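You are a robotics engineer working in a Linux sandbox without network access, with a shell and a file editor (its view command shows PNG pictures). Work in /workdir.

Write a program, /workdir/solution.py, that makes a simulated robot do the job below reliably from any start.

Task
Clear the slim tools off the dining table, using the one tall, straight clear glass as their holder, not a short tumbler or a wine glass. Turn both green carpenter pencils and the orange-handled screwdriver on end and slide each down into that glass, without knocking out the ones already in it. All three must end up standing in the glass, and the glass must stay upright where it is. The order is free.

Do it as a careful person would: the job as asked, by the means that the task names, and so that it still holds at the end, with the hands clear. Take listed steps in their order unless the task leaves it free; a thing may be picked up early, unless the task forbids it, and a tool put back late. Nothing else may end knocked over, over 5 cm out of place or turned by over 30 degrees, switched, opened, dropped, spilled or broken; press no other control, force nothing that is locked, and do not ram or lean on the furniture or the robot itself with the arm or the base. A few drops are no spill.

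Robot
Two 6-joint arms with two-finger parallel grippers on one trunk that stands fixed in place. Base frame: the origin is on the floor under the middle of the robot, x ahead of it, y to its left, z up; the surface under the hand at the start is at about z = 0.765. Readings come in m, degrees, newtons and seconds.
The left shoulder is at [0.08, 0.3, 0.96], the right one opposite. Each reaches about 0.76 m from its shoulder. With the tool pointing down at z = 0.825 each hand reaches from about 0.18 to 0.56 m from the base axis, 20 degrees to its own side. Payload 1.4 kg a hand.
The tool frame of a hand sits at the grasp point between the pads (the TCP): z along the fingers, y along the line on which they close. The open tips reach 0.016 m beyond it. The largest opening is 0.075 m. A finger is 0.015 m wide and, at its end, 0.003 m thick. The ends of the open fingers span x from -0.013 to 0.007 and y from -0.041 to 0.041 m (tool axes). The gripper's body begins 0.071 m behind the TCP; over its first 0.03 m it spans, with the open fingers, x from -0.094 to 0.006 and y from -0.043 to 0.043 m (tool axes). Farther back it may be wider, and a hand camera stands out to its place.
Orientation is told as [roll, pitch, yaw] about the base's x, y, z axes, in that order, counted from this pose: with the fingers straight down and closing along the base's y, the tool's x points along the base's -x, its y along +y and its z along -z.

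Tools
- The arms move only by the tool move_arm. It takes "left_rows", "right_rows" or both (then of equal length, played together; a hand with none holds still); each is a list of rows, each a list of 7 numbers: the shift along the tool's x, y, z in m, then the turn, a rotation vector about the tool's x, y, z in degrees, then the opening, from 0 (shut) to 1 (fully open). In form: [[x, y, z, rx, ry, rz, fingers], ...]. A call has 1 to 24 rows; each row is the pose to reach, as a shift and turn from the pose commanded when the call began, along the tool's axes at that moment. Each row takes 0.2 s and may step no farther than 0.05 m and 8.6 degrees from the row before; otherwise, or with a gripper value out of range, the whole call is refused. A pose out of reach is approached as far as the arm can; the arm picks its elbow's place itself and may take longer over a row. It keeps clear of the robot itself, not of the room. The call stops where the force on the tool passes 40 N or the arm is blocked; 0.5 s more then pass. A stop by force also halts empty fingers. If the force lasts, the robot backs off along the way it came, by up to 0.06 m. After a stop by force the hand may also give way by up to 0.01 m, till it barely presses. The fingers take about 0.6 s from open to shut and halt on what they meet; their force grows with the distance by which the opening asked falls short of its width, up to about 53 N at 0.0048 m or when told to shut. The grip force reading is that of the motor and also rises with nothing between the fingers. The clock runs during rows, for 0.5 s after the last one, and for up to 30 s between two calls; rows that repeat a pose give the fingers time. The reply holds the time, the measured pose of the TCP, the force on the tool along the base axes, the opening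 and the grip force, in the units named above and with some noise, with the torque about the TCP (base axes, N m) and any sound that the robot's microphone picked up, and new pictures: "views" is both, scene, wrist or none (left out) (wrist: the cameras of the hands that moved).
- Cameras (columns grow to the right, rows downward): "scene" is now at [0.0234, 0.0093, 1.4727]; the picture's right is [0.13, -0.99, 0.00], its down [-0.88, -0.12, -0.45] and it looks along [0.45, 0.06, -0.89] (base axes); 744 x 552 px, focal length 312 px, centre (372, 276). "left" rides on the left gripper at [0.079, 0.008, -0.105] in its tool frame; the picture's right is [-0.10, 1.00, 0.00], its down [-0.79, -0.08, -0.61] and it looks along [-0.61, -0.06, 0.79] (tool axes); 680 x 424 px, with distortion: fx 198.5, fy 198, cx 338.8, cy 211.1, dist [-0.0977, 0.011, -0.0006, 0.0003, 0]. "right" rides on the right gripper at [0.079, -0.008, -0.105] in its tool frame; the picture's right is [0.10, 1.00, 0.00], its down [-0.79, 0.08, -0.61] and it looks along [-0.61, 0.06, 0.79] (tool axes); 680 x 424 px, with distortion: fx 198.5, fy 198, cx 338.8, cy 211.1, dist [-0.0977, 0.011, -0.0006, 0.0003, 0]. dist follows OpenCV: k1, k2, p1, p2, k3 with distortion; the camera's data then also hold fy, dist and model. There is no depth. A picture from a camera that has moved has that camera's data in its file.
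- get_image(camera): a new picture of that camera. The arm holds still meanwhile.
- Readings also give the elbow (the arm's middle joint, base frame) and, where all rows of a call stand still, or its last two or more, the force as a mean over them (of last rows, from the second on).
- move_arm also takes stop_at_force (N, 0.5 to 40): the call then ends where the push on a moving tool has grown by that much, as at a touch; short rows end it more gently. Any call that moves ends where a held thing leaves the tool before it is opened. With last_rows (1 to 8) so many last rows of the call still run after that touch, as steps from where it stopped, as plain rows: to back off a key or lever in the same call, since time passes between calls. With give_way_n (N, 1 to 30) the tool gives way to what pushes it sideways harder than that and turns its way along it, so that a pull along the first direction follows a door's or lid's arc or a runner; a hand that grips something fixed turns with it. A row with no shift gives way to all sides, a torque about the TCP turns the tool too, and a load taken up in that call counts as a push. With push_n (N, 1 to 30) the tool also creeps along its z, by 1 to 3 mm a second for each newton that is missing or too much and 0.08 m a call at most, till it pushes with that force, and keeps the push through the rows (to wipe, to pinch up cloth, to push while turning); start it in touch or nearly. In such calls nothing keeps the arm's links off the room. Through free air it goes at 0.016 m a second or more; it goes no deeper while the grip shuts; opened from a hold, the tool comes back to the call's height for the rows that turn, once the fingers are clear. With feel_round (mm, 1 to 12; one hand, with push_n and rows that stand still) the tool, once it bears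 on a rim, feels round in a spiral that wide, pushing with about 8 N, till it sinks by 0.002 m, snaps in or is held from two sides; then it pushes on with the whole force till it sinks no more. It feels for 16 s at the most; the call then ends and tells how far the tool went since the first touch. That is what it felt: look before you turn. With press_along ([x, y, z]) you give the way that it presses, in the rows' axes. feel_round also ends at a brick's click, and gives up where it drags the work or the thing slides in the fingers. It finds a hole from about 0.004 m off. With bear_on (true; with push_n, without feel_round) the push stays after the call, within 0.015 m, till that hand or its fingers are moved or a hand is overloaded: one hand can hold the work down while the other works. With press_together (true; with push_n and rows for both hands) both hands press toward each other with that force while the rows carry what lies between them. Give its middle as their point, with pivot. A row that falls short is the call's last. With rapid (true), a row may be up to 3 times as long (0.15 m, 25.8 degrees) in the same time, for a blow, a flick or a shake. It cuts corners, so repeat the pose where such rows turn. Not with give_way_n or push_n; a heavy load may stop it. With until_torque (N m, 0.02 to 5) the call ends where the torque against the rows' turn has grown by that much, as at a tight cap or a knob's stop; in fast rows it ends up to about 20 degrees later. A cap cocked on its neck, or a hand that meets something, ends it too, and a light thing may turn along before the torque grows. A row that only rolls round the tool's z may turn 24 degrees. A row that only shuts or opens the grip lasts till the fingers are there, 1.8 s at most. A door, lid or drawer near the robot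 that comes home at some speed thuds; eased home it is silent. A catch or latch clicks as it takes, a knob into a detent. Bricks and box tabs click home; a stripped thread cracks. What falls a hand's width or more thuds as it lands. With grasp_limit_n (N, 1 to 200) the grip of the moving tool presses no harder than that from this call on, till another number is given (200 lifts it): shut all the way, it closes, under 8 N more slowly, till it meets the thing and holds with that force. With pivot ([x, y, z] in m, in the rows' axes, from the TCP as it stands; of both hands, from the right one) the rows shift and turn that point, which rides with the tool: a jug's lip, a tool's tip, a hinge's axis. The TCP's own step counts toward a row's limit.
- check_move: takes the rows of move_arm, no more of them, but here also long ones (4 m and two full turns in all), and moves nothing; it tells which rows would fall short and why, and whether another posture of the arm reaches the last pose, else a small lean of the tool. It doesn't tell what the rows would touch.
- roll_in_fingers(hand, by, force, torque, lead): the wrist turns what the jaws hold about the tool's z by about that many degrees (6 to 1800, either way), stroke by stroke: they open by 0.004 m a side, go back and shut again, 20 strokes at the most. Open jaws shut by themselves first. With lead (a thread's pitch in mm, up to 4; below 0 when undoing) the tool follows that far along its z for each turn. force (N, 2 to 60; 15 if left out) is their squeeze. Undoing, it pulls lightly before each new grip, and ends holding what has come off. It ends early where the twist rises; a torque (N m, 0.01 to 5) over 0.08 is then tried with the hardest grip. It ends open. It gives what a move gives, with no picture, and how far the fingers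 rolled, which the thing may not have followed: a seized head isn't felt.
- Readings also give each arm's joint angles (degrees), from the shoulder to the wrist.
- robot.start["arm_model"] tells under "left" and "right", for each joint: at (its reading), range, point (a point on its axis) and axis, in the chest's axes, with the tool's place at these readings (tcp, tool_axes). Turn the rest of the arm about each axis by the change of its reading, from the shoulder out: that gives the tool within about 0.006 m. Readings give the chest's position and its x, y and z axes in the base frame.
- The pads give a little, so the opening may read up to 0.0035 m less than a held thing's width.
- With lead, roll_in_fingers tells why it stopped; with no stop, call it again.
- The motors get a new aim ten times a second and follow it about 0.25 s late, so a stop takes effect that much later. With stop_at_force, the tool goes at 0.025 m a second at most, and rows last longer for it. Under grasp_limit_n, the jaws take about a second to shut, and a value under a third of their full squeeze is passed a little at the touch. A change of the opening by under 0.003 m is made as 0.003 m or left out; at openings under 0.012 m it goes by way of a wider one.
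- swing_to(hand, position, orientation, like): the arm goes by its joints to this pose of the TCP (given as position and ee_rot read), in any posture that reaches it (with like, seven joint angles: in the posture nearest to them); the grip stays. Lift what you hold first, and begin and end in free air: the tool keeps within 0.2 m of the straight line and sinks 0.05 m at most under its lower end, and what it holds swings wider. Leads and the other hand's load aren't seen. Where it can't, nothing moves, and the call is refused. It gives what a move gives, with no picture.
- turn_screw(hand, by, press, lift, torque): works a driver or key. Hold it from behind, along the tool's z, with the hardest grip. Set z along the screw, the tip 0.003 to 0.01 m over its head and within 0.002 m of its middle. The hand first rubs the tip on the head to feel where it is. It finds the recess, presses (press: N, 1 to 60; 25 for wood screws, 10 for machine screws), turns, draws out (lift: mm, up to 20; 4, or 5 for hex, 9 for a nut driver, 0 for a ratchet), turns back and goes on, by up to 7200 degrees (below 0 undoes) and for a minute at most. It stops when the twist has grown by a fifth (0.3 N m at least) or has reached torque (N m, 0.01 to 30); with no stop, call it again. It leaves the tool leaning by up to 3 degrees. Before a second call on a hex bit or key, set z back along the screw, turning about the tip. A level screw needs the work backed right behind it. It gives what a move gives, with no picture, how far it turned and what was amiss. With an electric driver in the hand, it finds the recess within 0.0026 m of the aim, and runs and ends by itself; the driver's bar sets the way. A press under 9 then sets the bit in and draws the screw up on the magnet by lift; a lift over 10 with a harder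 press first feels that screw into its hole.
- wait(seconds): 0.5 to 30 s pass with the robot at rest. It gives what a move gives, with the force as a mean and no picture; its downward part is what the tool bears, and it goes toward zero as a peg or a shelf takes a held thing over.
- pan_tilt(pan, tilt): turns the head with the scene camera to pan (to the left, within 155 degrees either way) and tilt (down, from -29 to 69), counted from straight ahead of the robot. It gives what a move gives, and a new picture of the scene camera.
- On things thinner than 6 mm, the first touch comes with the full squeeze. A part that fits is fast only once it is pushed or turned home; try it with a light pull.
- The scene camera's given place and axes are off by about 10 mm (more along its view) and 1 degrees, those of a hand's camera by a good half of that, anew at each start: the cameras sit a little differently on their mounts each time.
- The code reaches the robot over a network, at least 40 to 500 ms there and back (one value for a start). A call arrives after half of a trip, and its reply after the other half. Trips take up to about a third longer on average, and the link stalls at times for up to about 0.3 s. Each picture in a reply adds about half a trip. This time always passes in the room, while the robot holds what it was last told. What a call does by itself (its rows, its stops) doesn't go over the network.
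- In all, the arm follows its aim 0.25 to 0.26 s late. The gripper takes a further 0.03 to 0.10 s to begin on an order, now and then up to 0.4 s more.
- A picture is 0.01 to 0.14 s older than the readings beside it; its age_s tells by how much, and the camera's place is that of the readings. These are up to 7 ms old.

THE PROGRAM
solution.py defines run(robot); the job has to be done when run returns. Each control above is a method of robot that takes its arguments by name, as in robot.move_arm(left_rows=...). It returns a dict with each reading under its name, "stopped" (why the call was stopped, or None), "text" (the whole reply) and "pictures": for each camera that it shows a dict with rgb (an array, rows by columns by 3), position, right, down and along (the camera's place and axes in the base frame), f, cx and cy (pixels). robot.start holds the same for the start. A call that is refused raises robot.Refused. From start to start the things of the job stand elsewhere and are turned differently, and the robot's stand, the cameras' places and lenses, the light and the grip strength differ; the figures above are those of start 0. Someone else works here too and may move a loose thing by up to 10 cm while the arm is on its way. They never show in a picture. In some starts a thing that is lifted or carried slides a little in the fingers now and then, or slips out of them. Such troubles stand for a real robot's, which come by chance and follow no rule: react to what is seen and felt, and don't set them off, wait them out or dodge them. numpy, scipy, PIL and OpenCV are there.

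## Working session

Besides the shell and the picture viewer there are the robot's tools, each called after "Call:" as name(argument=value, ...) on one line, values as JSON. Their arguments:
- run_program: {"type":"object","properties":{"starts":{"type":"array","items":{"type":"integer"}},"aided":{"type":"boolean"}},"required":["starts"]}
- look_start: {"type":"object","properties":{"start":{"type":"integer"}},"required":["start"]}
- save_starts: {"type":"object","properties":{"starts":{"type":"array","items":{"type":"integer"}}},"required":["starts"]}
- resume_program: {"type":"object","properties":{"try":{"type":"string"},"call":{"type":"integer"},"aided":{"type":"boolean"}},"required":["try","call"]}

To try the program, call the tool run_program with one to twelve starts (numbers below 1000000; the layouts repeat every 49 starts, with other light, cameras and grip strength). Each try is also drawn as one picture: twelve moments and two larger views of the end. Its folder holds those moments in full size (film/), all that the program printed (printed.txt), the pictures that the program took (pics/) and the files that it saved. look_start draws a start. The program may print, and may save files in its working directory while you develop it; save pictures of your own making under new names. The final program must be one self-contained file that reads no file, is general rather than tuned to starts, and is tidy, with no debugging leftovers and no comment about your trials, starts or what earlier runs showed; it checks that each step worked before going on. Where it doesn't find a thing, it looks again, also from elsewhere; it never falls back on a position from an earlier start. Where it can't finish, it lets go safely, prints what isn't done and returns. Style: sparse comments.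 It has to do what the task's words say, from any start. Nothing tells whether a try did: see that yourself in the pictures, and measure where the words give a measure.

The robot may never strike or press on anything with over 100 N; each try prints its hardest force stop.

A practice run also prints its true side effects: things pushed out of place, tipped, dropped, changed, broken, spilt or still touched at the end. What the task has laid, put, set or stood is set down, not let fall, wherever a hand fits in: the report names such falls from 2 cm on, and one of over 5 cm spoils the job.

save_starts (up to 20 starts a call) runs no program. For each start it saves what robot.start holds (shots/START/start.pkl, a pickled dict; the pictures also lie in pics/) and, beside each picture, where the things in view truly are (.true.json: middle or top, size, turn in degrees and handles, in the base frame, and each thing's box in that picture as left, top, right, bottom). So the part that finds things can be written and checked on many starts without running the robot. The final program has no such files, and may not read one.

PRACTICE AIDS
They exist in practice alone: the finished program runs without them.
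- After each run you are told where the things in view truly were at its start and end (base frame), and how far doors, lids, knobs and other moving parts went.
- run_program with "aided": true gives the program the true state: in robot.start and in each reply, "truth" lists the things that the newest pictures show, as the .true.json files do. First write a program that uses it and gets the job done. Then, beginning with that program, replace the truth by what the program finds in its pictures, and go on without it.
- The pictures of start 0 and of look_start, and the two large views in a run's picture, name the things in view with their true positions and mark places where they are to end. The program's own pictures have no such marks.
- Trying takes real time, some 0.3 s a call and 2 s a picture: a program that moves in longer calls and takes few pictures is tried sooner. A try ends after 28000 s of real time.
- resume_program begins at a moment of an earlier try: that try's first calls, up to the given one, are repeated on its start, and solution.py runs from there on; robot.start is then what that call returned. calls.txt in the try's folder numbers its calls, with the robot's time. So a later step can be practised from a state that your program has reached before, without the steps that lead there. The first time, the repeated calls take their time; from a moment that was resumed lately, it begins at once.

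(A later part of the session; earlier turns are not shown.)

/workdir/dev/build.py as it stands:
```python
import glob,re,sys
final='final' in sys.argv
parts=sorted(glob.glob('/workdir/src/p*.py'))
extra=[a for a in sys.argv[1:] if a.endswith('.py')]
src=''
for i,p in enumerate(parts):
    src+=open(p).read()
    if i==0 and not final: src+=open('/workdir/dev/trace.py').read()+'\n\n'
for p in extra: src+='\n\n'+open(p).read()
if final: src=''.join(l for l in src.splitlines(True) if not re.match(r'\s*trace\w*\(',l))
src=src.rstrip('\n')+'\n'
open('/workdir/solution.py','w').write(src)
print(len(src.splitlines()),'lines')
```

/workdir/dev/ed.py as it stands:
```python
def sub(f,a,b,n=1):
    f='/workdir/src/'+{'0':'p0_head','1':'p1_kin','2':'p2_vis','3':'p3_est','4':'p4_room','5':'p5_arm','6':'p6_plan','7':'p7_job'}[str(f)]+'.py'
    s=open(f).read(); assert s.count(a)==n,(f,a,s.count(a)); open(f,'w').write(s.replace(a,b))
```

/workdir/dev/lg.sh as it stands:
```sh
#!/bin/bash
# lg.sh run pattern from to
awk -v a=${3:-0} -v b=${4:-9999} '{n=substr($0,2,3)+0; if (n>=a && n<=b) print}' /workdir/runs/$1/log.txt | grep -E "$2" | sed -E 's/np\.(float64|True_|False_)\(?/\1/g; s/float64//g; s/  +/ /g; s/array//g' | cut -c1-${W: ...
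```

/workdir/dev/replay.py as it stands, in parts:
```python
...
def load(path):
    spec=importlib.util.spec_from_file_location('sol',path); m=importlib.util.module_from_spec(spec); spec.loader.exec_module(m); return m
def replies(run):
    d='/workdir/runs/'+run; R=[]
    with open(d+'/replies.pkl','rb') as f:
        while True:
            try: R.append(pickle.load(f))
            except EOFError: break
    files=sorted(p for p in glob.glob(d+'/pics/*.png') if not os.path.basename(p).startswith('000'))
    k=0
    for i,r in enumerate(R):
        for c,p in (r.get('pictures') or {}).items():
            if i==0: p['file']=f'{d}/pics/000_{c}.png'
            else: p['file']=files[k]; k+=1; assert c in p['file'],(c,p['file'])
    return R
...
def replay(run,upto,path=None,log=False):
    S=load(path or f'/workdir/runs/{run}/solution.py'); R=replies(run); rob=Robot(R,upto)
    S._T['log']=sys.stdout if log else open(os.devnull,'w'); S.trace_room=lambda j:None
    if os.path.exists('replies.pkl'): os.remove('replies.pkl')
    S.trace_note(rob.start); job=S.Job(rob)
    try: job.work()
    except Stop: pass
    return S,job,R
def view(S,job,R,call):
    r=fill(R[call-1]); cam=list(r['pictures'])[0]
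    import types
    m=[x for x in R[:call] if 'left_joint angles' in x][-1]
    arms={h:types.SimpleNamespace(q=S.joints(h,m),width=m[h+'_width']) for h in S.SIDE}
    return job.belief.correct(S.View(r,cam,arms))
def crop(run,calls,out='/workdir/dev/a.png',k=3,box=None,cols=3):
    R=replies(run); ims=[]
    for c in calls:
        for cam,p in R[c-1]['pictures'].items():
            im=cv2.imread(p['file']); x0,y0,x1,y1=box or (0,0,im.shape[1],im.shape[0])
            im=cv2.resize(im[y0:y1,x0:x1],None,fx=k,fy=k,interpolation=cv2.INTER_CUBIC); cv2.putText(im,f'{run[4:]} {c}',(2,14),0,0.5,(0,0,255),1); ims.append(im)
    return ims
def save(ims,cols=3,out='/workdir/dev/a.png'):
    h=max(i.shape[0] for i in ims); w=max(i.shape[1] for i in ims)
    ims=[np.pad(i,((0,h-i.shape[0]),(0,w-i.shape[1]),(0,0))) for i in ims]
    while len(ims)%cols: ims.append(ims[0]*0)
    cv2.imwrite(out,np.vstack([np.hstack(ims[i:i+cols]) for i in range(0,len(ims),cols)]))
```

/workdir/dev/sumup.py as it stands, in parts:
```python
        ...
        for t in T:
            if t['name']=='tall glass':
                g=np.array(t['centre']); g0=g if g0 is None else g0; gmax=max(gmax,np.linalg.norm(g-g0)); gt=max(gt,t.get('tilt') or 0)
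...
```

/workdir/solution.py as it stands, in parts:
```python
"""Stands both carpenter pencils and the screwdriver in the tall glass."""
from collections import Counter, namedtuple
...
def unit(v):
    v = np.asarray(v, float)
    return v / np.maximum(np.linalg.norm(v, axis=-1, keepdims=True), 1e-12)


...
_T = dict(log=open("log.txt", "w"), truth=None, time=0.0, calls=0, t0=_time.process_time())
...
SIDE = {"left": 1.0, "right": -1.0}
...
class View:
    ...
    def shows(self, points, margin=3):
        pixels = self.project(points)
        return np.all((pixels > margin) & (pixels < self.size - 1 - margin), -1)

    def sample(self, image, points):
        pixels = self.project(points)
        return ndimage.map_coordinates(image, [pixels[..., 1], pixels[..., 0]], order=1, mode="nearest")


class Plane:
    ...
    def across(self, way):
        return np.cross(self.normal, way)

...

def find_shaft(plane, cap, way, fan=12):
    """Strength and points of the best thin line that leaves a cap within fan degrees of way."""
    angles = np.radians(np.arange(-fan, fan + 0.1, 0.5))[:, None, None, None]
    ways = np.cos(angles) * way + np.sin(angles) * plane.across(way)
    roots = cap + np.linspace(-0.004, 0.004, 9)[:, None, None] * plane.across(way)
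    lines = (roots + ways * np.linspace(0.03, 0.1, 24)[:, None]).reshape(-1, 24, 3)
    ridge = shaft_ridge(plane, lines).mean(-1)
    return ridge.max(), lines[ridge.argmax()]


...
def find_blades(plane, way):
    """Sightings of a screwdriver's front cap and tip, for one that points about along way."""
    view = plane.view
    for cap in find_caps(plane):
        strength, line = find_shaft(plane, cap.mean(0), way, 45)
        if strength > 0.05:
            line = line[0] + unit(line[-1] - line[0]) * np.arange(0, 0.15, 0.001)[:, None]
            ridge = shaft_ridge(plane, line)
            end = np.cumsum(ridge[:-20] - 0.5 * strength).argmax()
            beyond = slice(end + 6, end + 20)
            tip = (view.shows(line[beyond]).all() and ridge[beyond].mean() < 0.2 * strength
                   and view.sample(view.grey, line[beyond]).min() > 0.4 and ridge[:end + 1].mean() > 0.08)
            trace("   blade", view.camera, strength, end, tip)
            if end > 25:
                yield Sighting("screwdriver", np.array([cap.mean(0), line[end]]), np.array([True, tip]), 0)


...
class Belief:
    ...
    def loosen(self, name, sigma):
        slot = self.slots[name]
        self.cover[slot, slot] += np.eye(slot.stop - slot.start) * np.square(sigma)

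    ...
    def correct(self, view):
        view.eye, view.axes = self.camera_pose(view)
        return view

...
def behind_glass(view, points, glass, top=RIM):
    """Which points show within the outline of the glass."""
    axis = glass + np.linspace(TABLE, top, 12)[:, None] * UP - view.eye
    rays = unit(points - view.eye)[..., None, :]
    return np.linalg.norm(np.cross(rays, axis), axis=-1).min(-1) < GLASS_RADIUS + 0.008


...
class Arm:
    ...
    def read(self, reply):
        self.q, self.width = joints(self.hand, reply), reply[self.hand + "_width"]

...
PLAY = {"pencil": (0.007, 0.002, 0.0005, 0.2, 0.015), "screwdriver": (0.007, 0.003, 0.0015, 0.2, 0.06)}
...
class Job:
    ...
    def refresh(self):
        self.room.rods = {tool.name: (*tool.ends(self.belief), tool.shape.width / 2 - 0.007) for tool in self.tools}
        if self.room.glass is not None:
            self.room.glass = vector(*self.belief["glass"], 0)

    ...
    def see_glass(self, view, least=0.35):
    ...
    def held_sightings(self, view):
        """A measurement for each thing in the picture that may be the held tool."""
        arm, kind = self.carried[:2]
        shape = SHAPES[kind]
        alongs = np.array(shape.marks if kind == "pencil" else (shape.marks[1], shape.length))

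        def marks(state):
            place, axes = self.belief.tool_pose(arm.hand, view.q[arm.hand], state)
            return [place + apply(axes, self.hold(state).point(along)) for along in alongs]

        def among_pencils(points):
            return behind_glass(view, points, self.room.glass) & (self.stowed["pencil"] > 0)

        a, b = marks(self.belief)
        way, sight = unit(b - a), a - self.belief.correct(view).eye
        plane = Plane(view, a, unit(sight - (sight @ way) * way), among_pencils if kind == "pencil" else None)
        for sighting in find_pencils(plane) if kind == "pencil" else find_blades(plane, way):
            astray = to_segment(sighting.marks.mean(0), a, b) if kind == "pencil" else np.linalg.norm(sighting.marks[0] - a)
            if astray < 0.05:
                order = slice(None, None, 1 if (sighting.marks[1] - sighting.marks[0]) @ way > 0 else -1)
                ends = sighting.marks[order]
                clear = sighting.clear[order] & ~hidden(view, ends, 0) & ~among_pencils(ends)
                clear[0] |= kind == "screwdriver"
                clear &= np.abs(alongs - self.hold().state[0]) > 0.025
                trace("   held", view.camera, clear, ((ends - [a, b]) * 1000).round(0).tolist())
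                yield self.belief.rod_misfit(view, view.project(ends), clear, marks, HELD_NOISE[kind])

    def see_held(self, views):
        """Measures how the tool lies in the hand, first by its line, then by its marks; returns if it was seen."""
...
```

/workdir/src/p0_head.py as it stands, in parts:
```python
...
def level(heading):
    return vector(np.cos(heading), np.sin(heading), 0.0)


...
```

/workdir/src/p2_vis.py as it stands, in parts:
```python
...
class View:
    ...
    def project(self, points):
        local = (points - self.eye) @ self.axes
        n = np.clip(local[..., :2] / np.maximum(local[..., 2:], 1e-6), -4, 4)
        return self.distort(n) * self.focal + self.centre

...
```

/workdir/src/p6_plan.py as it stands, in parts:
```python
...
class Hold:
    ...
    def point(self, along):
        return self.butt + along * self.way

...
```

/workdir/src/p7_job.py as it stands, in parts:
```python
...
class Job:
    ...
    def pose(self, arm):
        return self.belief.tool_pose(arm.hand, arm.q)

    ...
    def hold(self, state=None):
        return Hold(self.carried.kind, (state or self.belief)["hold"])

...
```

```bash
cd /workdir && W=200 dev/lg.sh 023_start36 "move|down|hold|entry|standing|RELEASE|held|fit|blade" 252 280 | sed -E 's/ \[0.703, -0.019, 0.84\] 0//' | cut -c1-150; W=200 dev/lg.sh 023_start36 "standing" 150 252
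```

```text
[254 531.2] blade scene 0.0587 53 False
[254 531.2] blade scene 0.2679 68 True
[254 531.2] held scene [ True False] [[0.0, -8.0, 4.0], [0.0, -3.0, 18.0]]
[254 531.2] blade left 0.125 28 False
[254 531.2] held left [ True False] [[-0.0, -0.0, 0.0], [-1.0, -3.0, 55.0]]
[254 531.2] fit line [3.9)]
[254 531.2] fit line [0.5)]
[254 531.2] fit marks 0.2
[254 531.2] fit marks 0.1
[254 531.2] hold [52.4 -4.3 -0.5 -8.8 -0.9] mid err [-10. -20. 1.] true tilt 89 yaw 148.0 mine tilt 85 yaw 152
[254 531.2] entry [-16. -7.] [-6. -8.] 1.4534
[255 535.2] move l [ 0.716 -0.018 1.097] lag [-0.8 2. -7.5] q [-23. 55. -43. -18. -12. -2.] w 0.0317 F [-7.9, 4.0, -1.8] 
[258 538.0] blade scene 0.0547 48 False
[258 538.0] blade scene 0.2448 66 True
[258 538.0] held scene [ True False] [[0.0, -1.0, 2.0], [1.0, 2.0, 18.0]]
[258 538.0] blade left 0.125 28 False
[258 538.0] held left [ True False] [[0.0, 0.0, 0.0], [3.0, -0.0, 55.0]]
[258 538.0] fit line [0.7)]
[258 538.0] fit line [0.1)]
[258 538.0] fit marks 0.1
[258 538.0] fit marks 0.0
[258 538.0] hold [ 52.9 -3.5 -0.5 -10.7 -0.8] mid err [-10. -23. 0.] true tilt 92 yaw -65.0 mine tilt 85 yaw 166
[259 540.3] move l [ 0.716 -0.016 1.075] lag [ 1.7 -0.2 -20.1] q [-23. 55. -37. -24. -13. -2.] w 0.0317 F [3.7, -2.8, -0.8] 
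[260 541.6] move l [ 0.714 -0.018 1.067] lag [ 2.1 0.3 -19.4] q [-23. 55. -34. -28. -12. -3.] w 0.0317 F [6.3, -2.0, 0.0] 
[260 541.6] down 0.917 0.8086
[260 541.6] hold [ 52.9 -3.5 -0.5 -10.7 -0.8] mid err [-11. -23. 2.] true tilt 93 yaw -55.0 mine tilt 86 yaw 175
[261 543.0] move l [ 0.715 -0.015 1.058] lag [ 0.4 0.8 -2. ] q [-23. 55. -32. -30. -13. -2.] w 0.0317 F [-2.6, 1.3, -0.7] 
[261 543.0] down 0.905 3.7994
[261 543.0] hold [ 52.9 -3.5 -0.5 -10.7 -0.8] mid err [-10. -20. 2.] true tilt 94 yaw -47.0 mine tilt 87 yaw 173
[262 544.3] move l [ 0.712 -0.019 1.042] lag [ 1.4 0.8 -2.1] q [-23. 56. -30. -32. -13. -3.] w 0.0317 F [-1.5, 1.9, -0.9] 
[262 544.3] down 0.893 -0.1361
[262 544.3] hold [ 52.9 -3.5 -0.5 -10.7 -0.8] mid err [-12. -24. 3.] true tilt 93 yaw -54.0 mine tilt 86 yaw 172
[263 545.4] move l [ 0.713 -0.015 1.03 ] lag [ 0.9 -1.3 -2.8] q [-23. 56. -29. -34. -13. -3.] w 0.0317 F [0.6, -0.5, 1.8] 
[263 545.4] down 0.881 -0.6896
[263 545.4] hold [ 52.9 -3.5 -0.5 -10.7 -0.8] mid err [-11. -20. 1.] true tilt 93 yaw -55.0 mine tilt 86 yaw 172
[264 546.6] move l [ 0.711 -0.018 1.018] lag [ 1.6 -0.7 -2.7] q [-23. 57. -27. -37. -12. -2.] w 0.0317 F [-0.8, 0.2, 0.7] 
[264 546.6] down 0.869 0.1876
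[264 546.6] hold [ 52.9 -3.5 -0.5 -10.7 -0.8] mid err [-13. -23. 1.] true tilt 93 yaw -49.0 mine tilt 86 yaw 168
[267 549.3] blade scene 0.099 61 False
[267 549.3] blade scene 0.2263 62 True
[267 549.3] held scene [ True False] [[0.0, -1.0, 3.0], [2.0, 1.0, 23.0]]
[267 549.3] blade left 0.125 28 False
[267 549.3] held left [ True False] [[1.0, 1.0, -1.0], [4.0, -0.0, 53.0]]
[267 549.3] fit line [0.4)]
[267 549.3] fit line [0.3)]
[267 549.3] fit marks 0.2
[267 549.3] fit marks 0.0
[267 549.3] hold [ 53.1 -2.7 -0.3 -11.4 -0.4] mid err [-13. -23. 2.] true tilt 93 yaw -50.0 mine tilt 85 yaw 159
[268 551.4] move l [ 0.709 -0.015 1.008] lag [ 0.5 -3.3 0.1] q [-23. 58. -25. -40. -13. -3.] w 0.0317 F [-0.1, 0.4, 1.4] 
[268 551.4] down 0.857 2.8715
[268 551.4] hold [ 53.1 -2.7 -0.3 -11.4 -0.4] mid err [-11. -20. 3.] true tilt 94 yaw -59.0 mine tilt 86 yaw 173
[269 552.5] move l [ 0.71 -0.014 0.993] lag [ 1.2 -1.6 -0.4] q [-23. 59. -24. -43. -12. -3.] w 0.0317 F [1.3, -1.4, 1.3] 
[269 552.5] down 0.845 -0.3424
[269 552.5] hold [ 53.1 -2.7 -0.3 -11.4 -0.4] mid err [-11. -20. 1.] true tilt 94 yaw -51.0 mine tilt 86 yaw 169
[270 553.6] move l [ 0.706 -0.017 0.981] lag [ 1.1 1. -0.4] q [-23. 60. -22. -45. -13. -4.] w 0.0317 F [1.2, -1.0, 1.0] 
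[270 553.6] down 0.833 0.0004
[270 553.6] hold [ 53.1 -2.7 -0.3 -11.4 -0.4] mid err [-12. -22. 3.] true tilt 94 yaw -61.0 mine tilt 86 yaw 175
[271 554.7] move l [ 0.708 -0.014 0.969] lag [-0.2 -0.4 -1.4] q [-23. 61. -22. -47. -12. -3.] w 0.0317 F [0.1, 0.0, 1.6] 
[271 554.7] down 0.821 -0.2898
[271 554.7] hold [ 53.1 -2.7 -0.3 -11.4 -0.4] mid err [-11. -21. 2.] true tilt 94 yaw -53.0 mine tilt 86 yaw 169
[272 555.8] move l [ 0.706 -0.016 0.956] lag [ 0.6 1.4 -1.4] q [-23. 62. -22. -48. -12. -4.] w 0.0317 F [0.0, 0.2, 1.6] 
[272 555.8] down 0.809 -0.6252
[272 555.8] hold [ 53.1 -2.7 -0.3 -11.4 -0.4] mid err [-13. -22. 2.] true tilt 94 yaw -61.0 mine tilt 86 yaw 175
[273 556.9] move l [ 0.706 -0.016 0.947] lag [-0.5 -0.1 1.4] q [-23. 64. -21. -51. -12. -2.] w 0.0317 F [0.2, -0.4, 1.6] 
[273 556.9] down 0.797 2.8878
[273 556.9] hold [ 53.1 -2.7 -0.3 -11.4 -0.4] mid err [-12. -21. 4.] true tilt 95 yaw -45.0 mine tilt 87 yaw 165
[274 558.3] move l [ 0.705 -0.015 0.934] lag [-0.4 -0.7 3. ] q [-23. 65. -21. -52. -12. -4.] w 0.0317 F [-3.3, 0.9, 2.7] 
[274 558.3] down 0.785 1.8035
[274 558.3] hold [ 53.1 -2.7 -0.3 -11.4 -0.4] mid err [-12. -21. 3.] true tilt 95 yaw -56.0 mine tilt 86 yaw 178
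[275 559.4] move l [ 0.705 -0.016 0.927] lag [-0.7 -1.7 3.9] q [-23. 66. -21. -52. -12. -3.] w 0.0317 F [-0.8, 0.3, 1.9] 
[275 559.4] down 0.7793 0.6529
[275 559.4] hold [ 53.1 -2.7 -0.3 -11.4 -0.4] mid err [-12. -21. 3.] true tilt 94 yaw -55.0 mine tilt 86 yaw 169 [0.702, -0.018, 0.841] 1
[275 559.4] RELEASE at 2.9231
[276 560.9] move l [ 0.705 -0.015 0.928] lag [-0.1 -0.7 4.3] q [-23. 66. -21. -53. -12. -3.] w 0.0429 F [-2.4, 1.3, 1.3] 
[277 562.2] move l [ 0.705 -0.015 0.928] lag [ -1. -1.4 -17.4] q [-23. 66. -21. -52. -12. -3.] w 0.0429 F [4.0, -2.2, -2.3] 
[278 564.6] move l [ 0.705 -0.016 0.928] lag [ -1.5 -2.6 -17. ] q [-23. 66. -21. -52. -12. -3.] w 0.0749 F [-0.4, 0.2, -0.4] 
[279 566.9] move l [0.648 0.025 0.976] lag [-1. -2.3 -9.2] q [-21. 46. 6. -60. -14. -4.] w 0.0749 F [3.8, -2.6, -2.3] 
[280 570.6] move l [0.558 0.177 1.216] lag [ 2.6 -1. -7.5] q [-10. 2. 3. -3. -11. -2.] w 0.0749 F [2.5, -0.6, -0.3] 
[197 392.7] standing 29.5231 [6. 6.] [12. 18.]
[197 392.7] standing 18.8875 [ 6. 24.] [-3. 21.]
```

```bash
cd /workdir && cat > dev/t21.py <<'E'
import sys; sys.path.insert(0,'/workdir/dev')
from replay import *
import io,contextlib
run=sys.argv[1]; ims=[]
for c in map(int,sys.argv[2:]):
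    with contextlib.redirect_stdout(io.StringIO()): S,job,R=replay(run,c+1)
    for cc in (c,c+1):
        if not R[cc-1].get('pictures'): continue
        v=view(S,job,R,cc)
        p,A=job.pose(job.carried.arm); h=job.hold(); P=np.array([p+A@h.point(a) for a in np.linspace(0,h.shape.length,9)])
        rim=job.room.glass+S.RIM*S.UP+0.031*S.level(np.linspace(0,6.28,16))
        ctr=v.project(P[6]); k=5 if v.camera=='scene' else 2.5; hw=int(250/k); x0,y0=np.maximum(ctr.astype(int)-hw,0)
        im=crop(run,[cc],k=k,box=(x0,y0,x0+2*hw,y0+2*hw))[0]
        def dots(P,col):
            for q in v.project(P): cv2.circle(im,tuple(((q-(x0,y0)+0.5)*k).astype(int).tolist()),2,col,-1)
        dots(P,(255,0,0)); dots(rim,(255,0,255))
        T=[t for t in R[cc-1].get('truth',[]) if job.carried.kind in t['name']]; G=[t for t in R[cc-1].get('truth',[]) if t['name']=='tall glass']
        if T and G: dots(np.array([t['centre'] for t in T])+(job.room.glass-G[0]['centre'])*(1,1,0),(0,255,255))
        ims.append(im)
save(ims,min(4,len(ims)))
E
OMP_NUM_THREADS=1 python3 dev/t21.py 023_start36 257 266
```

```text
(no output)
```

View /workdir/dev/a.png

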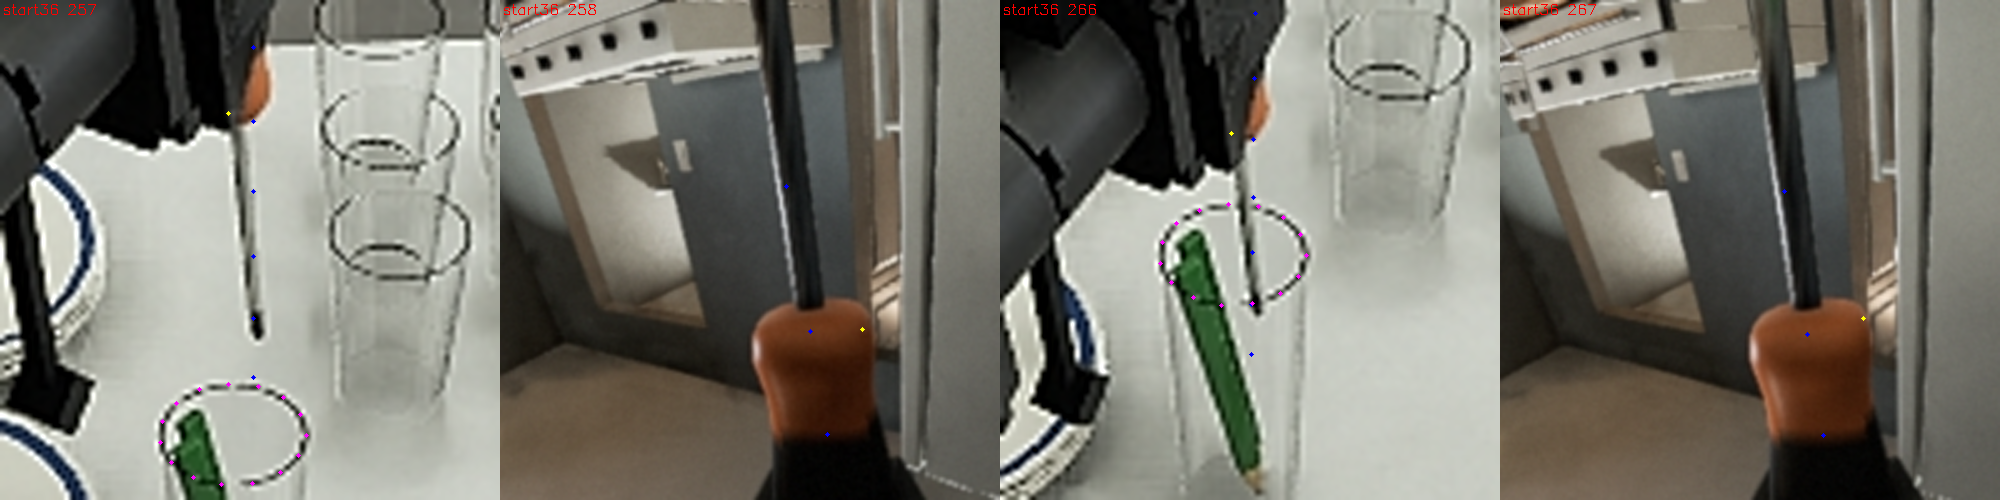

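```bash
cd /workdir/dev && python3 - <<'E'
from ed import sub
sub(2,'''def find_shaft(plane, cap, way, fan=12):
    """Strength and points of the best thin line that leaves a cap within fan degrees of way."""''','''def find_shaft(plane, cap, way, fan=12, aside=4):
    """Strength and points of the best thin line from within aside mm of a cap and fan degrees of way."""''')
sub(2,'''    roots = cap + np.linspace(-0.004, 0.004, 9)[:, None, None] * plane.across(way)''','''    roots = cap + 0.001 * np.arange(-aside, aside + 1)[:, None, None] * plane.across(way)''')
sub(2,'''        strength, line = find_shaft(plane, cap.mean(0), way, 45)
        if strength > 0.05:
            line = line[0] + unit(line[-1] - line[0]) * np.arange(0, 0.15, 0.001)[:, None]
''','''        strength, line = find_shaft(plane, cap.mean(0), way, 45, 4 if view.camera in SIDE else 13)
        if strength > 0.05:
            ahead = unit(line[-1] - line[0])
            root = line[0] + ahead * ((cap.mean(0) - line[0]) @ ahead)
            line = line[0] + ahead * np.arange(0, 0.15, 0.001)[:, None]
''')
sub(2,'''            tip = (view.shows(line[beyond]).all() and ridge[beyond].mean() < 0.2 * strength
                   and view.sample(view.grey, line[beyond]).min() > 0.4 and ridge[:end + 1].mean() > 0.08)
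''','''            tip = (view.shows(line[beyond]).all() and ridge[beyond].mean() < 0.2 * strength
                   and view.sample(view.grey, line[beyond]).min() > 0.4 and ridge[:end + 1].mean() > 0.08
                   and view.sample(view.green, line[end:end + 20]).max() < 0.05)
''')
sub(2,'''np.array([cap.mean(0), line[end]])''','''np.array([root, line[end]])''')
sub(7,'''            return behind_glass(view, points, self.room.glass) & (self.stowed["pencil"] > 0)
''','''            return behind_glass(view, points, self.room.glass) & (kind == "pencil" and self.stowed[kind] > 0)
''')
sub(7,'''among_pencils if kind == "pencil" else None)''','''among_pencils)''')
E
cd .. && python3 dev/build.py && cat > dev/t22.py <<'E'
import sys; sys.path.insert(0,'/workdir/dev')
from replay import *
import io,contextlib,re,copy
N=load('/workdir/solution.py'); N._T['log']=open(os.devnull,'w')
ims=[]
for run in sys.argv[1:]:
    log=open(f'/workdir/runs/{run}/log.txt').read()
    looks=[int(x) for x in re.findall(r'\[\s*(\d+)[^\]]*\]\s+look both',log)]
    grip=[int(x) for x in re.findall(r'\[\s*(\d+)[^\]]*\]\s+touch',log)][-1]
    looks=[c for c in looks if c>grip]
    cache=f'/workdir/dev/cache/{run}_sd.pkl'
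    with contextlib.redirect_stdout(io.StringIO()): S,job,R=replay(run,looks[0]-2)
    job.__class__=N.Job; job.belief.__class__=N.Belief
    out=[]
    for i,c in enumerate(looks):
        vs=sorted([view(N,job,R,c-1),view(N,job,R,c)],key=lambda v:v.camera!='scene')
        arm=job.carried.arm; arm.q=vs[0].q[arm.hand]
        [job.see_glass(v) for v in vs]; job.refresh()
        job.belief.loosen('hold',(1 if i<len(looks)-2 else 0.3)*np.array(N.PLAY['screwdriver']))
        N._T['log']=io.StringIO(); job.see_held(vs); txt=N._T['log'].getvalue()
        p,A=job.pose(arm); h=job.hold(); mid=p+A@h.point(0.102); w=A@h.way
        T=[t for t in R[c-1].get('truth',[]) if 'screwd' in t['name']]; G=[t for t in R[c-1].get('truth',[]) if t['name']=='tall glass']
        old=re.findall(r'\[\s*%d [^\]]*\]\s+hold (\[[^\]]*\])'%c,log)
        if T and G: print(run[4:],c,'rel err',((mid-job.room.glass-T[0]['centre']+np.array(G[0]['centre'])*(1,1,0))*1000).round(0),'hold',(h.state*[1000,1000,1000,57.3,57.3]).round(1),'old',re.sub(' +',' ',old[0]) if old else '',re.findall(r'held (\w+ \[[^\]]*\])',txt))
        if i>=len(looks)-2:
            v=job.belief.correct(vs[0]); cc=c-1 if 'scene' in R[c-2]['pictures'] else c
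            P=np.array([p+A@h.point(a) for a in np.linspace(0,h.shape.length,9)])
            rim=job.room.glass+S.RIM*S.UP+0.031*S.level(np.linspace(0,6.28,16))
            ctr=v.project(P[6]); k=4; hw=40; x0,y0=np.maximum(ctr.astype(int)-hw,0)
            im=crop(run,[cc],k=k,box=(x0,y0,x0+2*hw,y0+2*hw))[0]
            for Q,col in ((P,(255,0,0)),(rim,(255,0,255))):
                for q in v.project(Q): cv2.circle(im,tuple(((q-(x0,y0)+0.5)*k).astype(int).tolist()),2,col,-1)
            ims.append(im)
save(ims,6,os.environ.get('OUT','/workdir/dev/a.png'))
E
(OMP_NUM_THREADS=1 OUT=/workdir/dev/b.png python3 dev/t22.py 023_start{24,25,30,31,32,33} > /tmp/o1.txt 2>&1 &  OMP_NUM_THREADS=1 python3 dev/t22.py 023_start{34,35,36,37,38,39} > /tmp/o2.txt 2>&1; wait); cat /tmp/o1.txt /tmp/o2.txt | sed -E 's/ +/ /g; s/True/T/g; s/False/F/g' | cut -c1-190; python3 -c "
import cv2,numpy as np
a,b=cv2.imread('/workdir/dev/a.png'),cv2.imread('/workdir/dev/b.png'); cv2.imwrite('/workdir/dev/a.png',np.vstack([b,a]))"
```

```text
1729 lines
start24 207 rel err [-1. 1. -0.] hold [44.9 -8.9 0. 24.5 1.4] old [44.8 -8.2 0.2 23.8 1.6] ['scene [ T T]']
start24 211 rel err [-2. 2. 2.] hold [46.4 -9.8 2.9 24.2 -0.5] old [45.3 -8.4 0.1 22.7 0.6] ['scene [ T T]', 'right [ T F]']
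start24 220 rel err [-1. 2. 1.] hold [46.5 -8.9 1.7 24.4 -0.3] old [45.9 -8.5 -0.6 23.4 0.9] ['scene [ T F]', 'right [ T F]']
start25 174 rel err [ 4. -2. -3.] hold [44.8 -4.8 -0.1 -1.6 0.5] old [44.3 -2. -0.2 -3. 0.5] ['scene [ T T]']
start25 178 rel err [ 3. -3. -4.] hold [44.4 -5.6 0.1 -0.6 0.7] old [43.8 -2.2 -0.2 -2.8 0.6] ['scene [ T T]']
start25 187 rel err [ 3. -2. -3.] hold [44.5 -5.1 -0. -1.4 1.3] old [44. -2. -0.2 -3.2 0.6] ['scene [ T T]']
start30 145 rel err [ 3. -2. 0.] hold [45.7 -3.6 -0.1 30.1 -3.1] old [45.5 0.7 -1.4 27.9 -2.5] ['scene [ T T]', 'left [ T F]', 'left [ T T]']
start30 149 rel err [ 2. -1. -0.] hold [45.2 -6.2 -2.2 32.2 -1. ] old [45. 1.7 -1.2 27.8 -2.5] ['scene [ T T]', 'left [ T F]', 'left [ T T]']
start30 153 rel err [ 2. -1. -1.] hold [45.7 -6.7 -3.1 32.1 -0.7] old [44.6 2. -1.3 27.2 -1.4] ['scene [ T T]', 'left [ T F]']
start30 162 rel err [ 3. -2. -1.] hold [45.5 -5.8 -1.7 31.6 -1.9] old [43.7 2.4 -1.3 26.2 -2.1] ['scene [ T T]', 'left [ T F]', 'left [ T T]']
start31 176 rel err [ 3. 2. -3.] hold [43.8 -7.2 3.7 32. -3.1] old [44.1 -6. 0.7 31.4 -2. ] ['scene [ T T]', 'left [ T F]']
start31 180 rel err [ 5. 1. -4.] hold [43.6 -4.2 4.5 29.7 -2.6] old [44. -5. 0.9 30. -1.1] ['scene [ T F]', 'left [ T F]']
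start31 189 rel err [4. 1. 0.] hold [43. -5.1 5.2 28.5 -3. ] old [42.9 -4.8 1. 28.2 -1.3] ['scene [ T T]', 'left [ T F]']
start32 192 rel err [2. 3. 4.] hold [37.1 -2.3 -0.7 6.6 -2.6] old [37.1 2. -1. 3.1 -2.6] ['scene [ T F]']
start32 196 rel err [2. 2. 3.] hold [38.8 -1.6 4. 5.3 -4.9] old [39.8 2.5 1.2 2.4 -3.3] ['scene [ T T]', 'left [ T F]']
start32 200 rel err [ 1. -0. 0.] hold [40. -3.1 1.5 6.2 -2.7] old [41.3 2.2 1.7 3.3 -2.8] ['scene [ T T]', 'left [ T F]']
start32 209 rel err [ 1. 1. -1.] hold [40.8 -1.7 3.7 4.8 -4.1] old [42.3 2.5 1.9 1.6 -3.3] ['scene [ T T]', 'left [ T F]']
start33 200 rel err [ 5. -1. -2.] hold [43.6 -4.3 -0.4 30.6 -0.7] old [42.8 -0.6 -0.6 28.6 -0.7] ['scene [ T T]', 'left [ T F]', 'left [ T T]']
start33 204 rel err [ 0. -3. -5.] hold [44.3 -4.1 -2.2 30. 1. ] old [43.6 -0.6 -0.9 27.8 0.6] ['scene [ T F]', 'left [ T F]', 'left [ T F]']
start33 213 rel err [ 1. -3. -4.] hold [44.7 -5.1 -3.1 30.6 2.6] old [43.9 -0.8 -1. 28.3 1.7] ['scene [ T F]', 'left [ T F]', 'left [ T T]']
start34 149 rel err [ 6. -1. -8.] hold [ 47.2 -14.1 4.3 22.9 -2.3] old [47.2 -7.7 -0.1 12.8 0.6] ['scene [ T F]', 'left [ T F]']
start34 153 rel err [ 8. -2. -9.] hold [ 47.5 -12.1 3.9 22.5 -1.9] old [47.4 -6.9 0.5 16.9 0.4] ['scene [ T T]', 'left [ T F]']
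start34 162 rel err [ 5. -4. -7.] hold [ 48.9 -12.5 2.1 23.5 -0.7] old [48. -7.2 0.5 17.5 0.7] ['scene [ T T]', 'left [ T F]']
start35 181 rel err [ 2. -2. 2.] hold [44.1 -7.4 2.7 30.7 -3.2] old [44. -3.3 -0. 29.1 -2.3] ['scene [ T T]', 'left [ T F]']
start35 185 rel err [ 2. -3. 1.] hold [43.7 -3.9 3.7 27.6 -3.3] old [43.4 -2.3 0.3 27.2 -2.2] ['scene [ T T]', 'left [ T F]']
start35 194 rel err [ 4. -4. -1.] hold [42. -1.6 4.3 26.5 -3.6] old [42.5 -1.4 0.4 26.1 -1.9] ['scene [ T F]', 'left [ T F]']
start36 254 rel err [1. 1. 1.] hold [53.1 -8.9 2.6 -0.4 -3. ] old [52.4 -4.3 -0.5 -8.8 -0.9] ['scene [ T T]', 'left [ T F]']
start36 258 rel err [ 2. -1. 0.] hold [53.5 -7.4 3.2 -2.6 -3.3] old [ 52.9 -3.5 -0.5 -10.7 -0.8] ['scene [ T T]', 'left [ T F]']
start36 267 rel err [ 1. -0. 1.] hold [53.7 -7.3 3.8 -1.4 -3.4] old [ 53.1 -2.7 -0.3 -11.4 -0.4] ['scene [ T T]', 'left [ T F]']
start37 196 rel err [ 1. -1. -1.] hold [ 54.1 -14.1 0. 16.3 -0.5] old [53.6 -9.7 0.7 13.8 -0.9] ['scene [ T T]', 'left [ T F]', 'left [ T F]']
start37 200 rel err [-1. -1. -1.] hold [ 54.2 -12.7 0.1 14.3 -0.5] old [53.7 -8.5 1. 12. -1. ] ['scene [ T T]', 'left [ T F]']
start37 209 rel err [-1. -2. -2.] hold [ 54.1 -10.5 0. 13.7 -0.7] old [53.8 -7.3 1.1 11.8 -1.2] ['scene [ T F]', 'left [ T F]']
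start38 209 rel err [ 0. -0. -2.] hold [43.6 -0.1 -0.2 12.7 1.1] old [43.4 2.1 -0.2 11.8 1. ] ['scene [ T T]']
start38 213 rel err [ 3. -1. -4.] hold [41.9 2.3 -0.7 11.7 1.9] old [41.6 3.9 -0.6 10.7 1.3] ['scene [ T T]']
start38 222 rel err [ 2. -3. -5.] hold [40.5 3.3 -1. 11.3 1.9] old [40.4 4.3 -0.8 10.7 1.3] ['scene [ T T]']
start39 177 rel err [ 4. -4. -4.] hold [48.6 -6.6 -0.2 20.7 0.1] old [48.4 -2.3 1.2 18.6 -0.6] ['scene [ T T]', 'left [ T F]']
start39 181 rel err [ 3. -6. -3.] hold [49.6 -4.4 0. 18.3 0.1] old [48.9 -2.4 0.9 17.8 0.7] ['scene [ T T]', 'left [ T F]']
start39 190 rel err [ 2. -4. -5.] hold [50.7 -5.6 0. 18.6 0.6] old [50. -2.6 0.8 16.8 0.7] ['scene [ T T]', 'left [ T F]']
```

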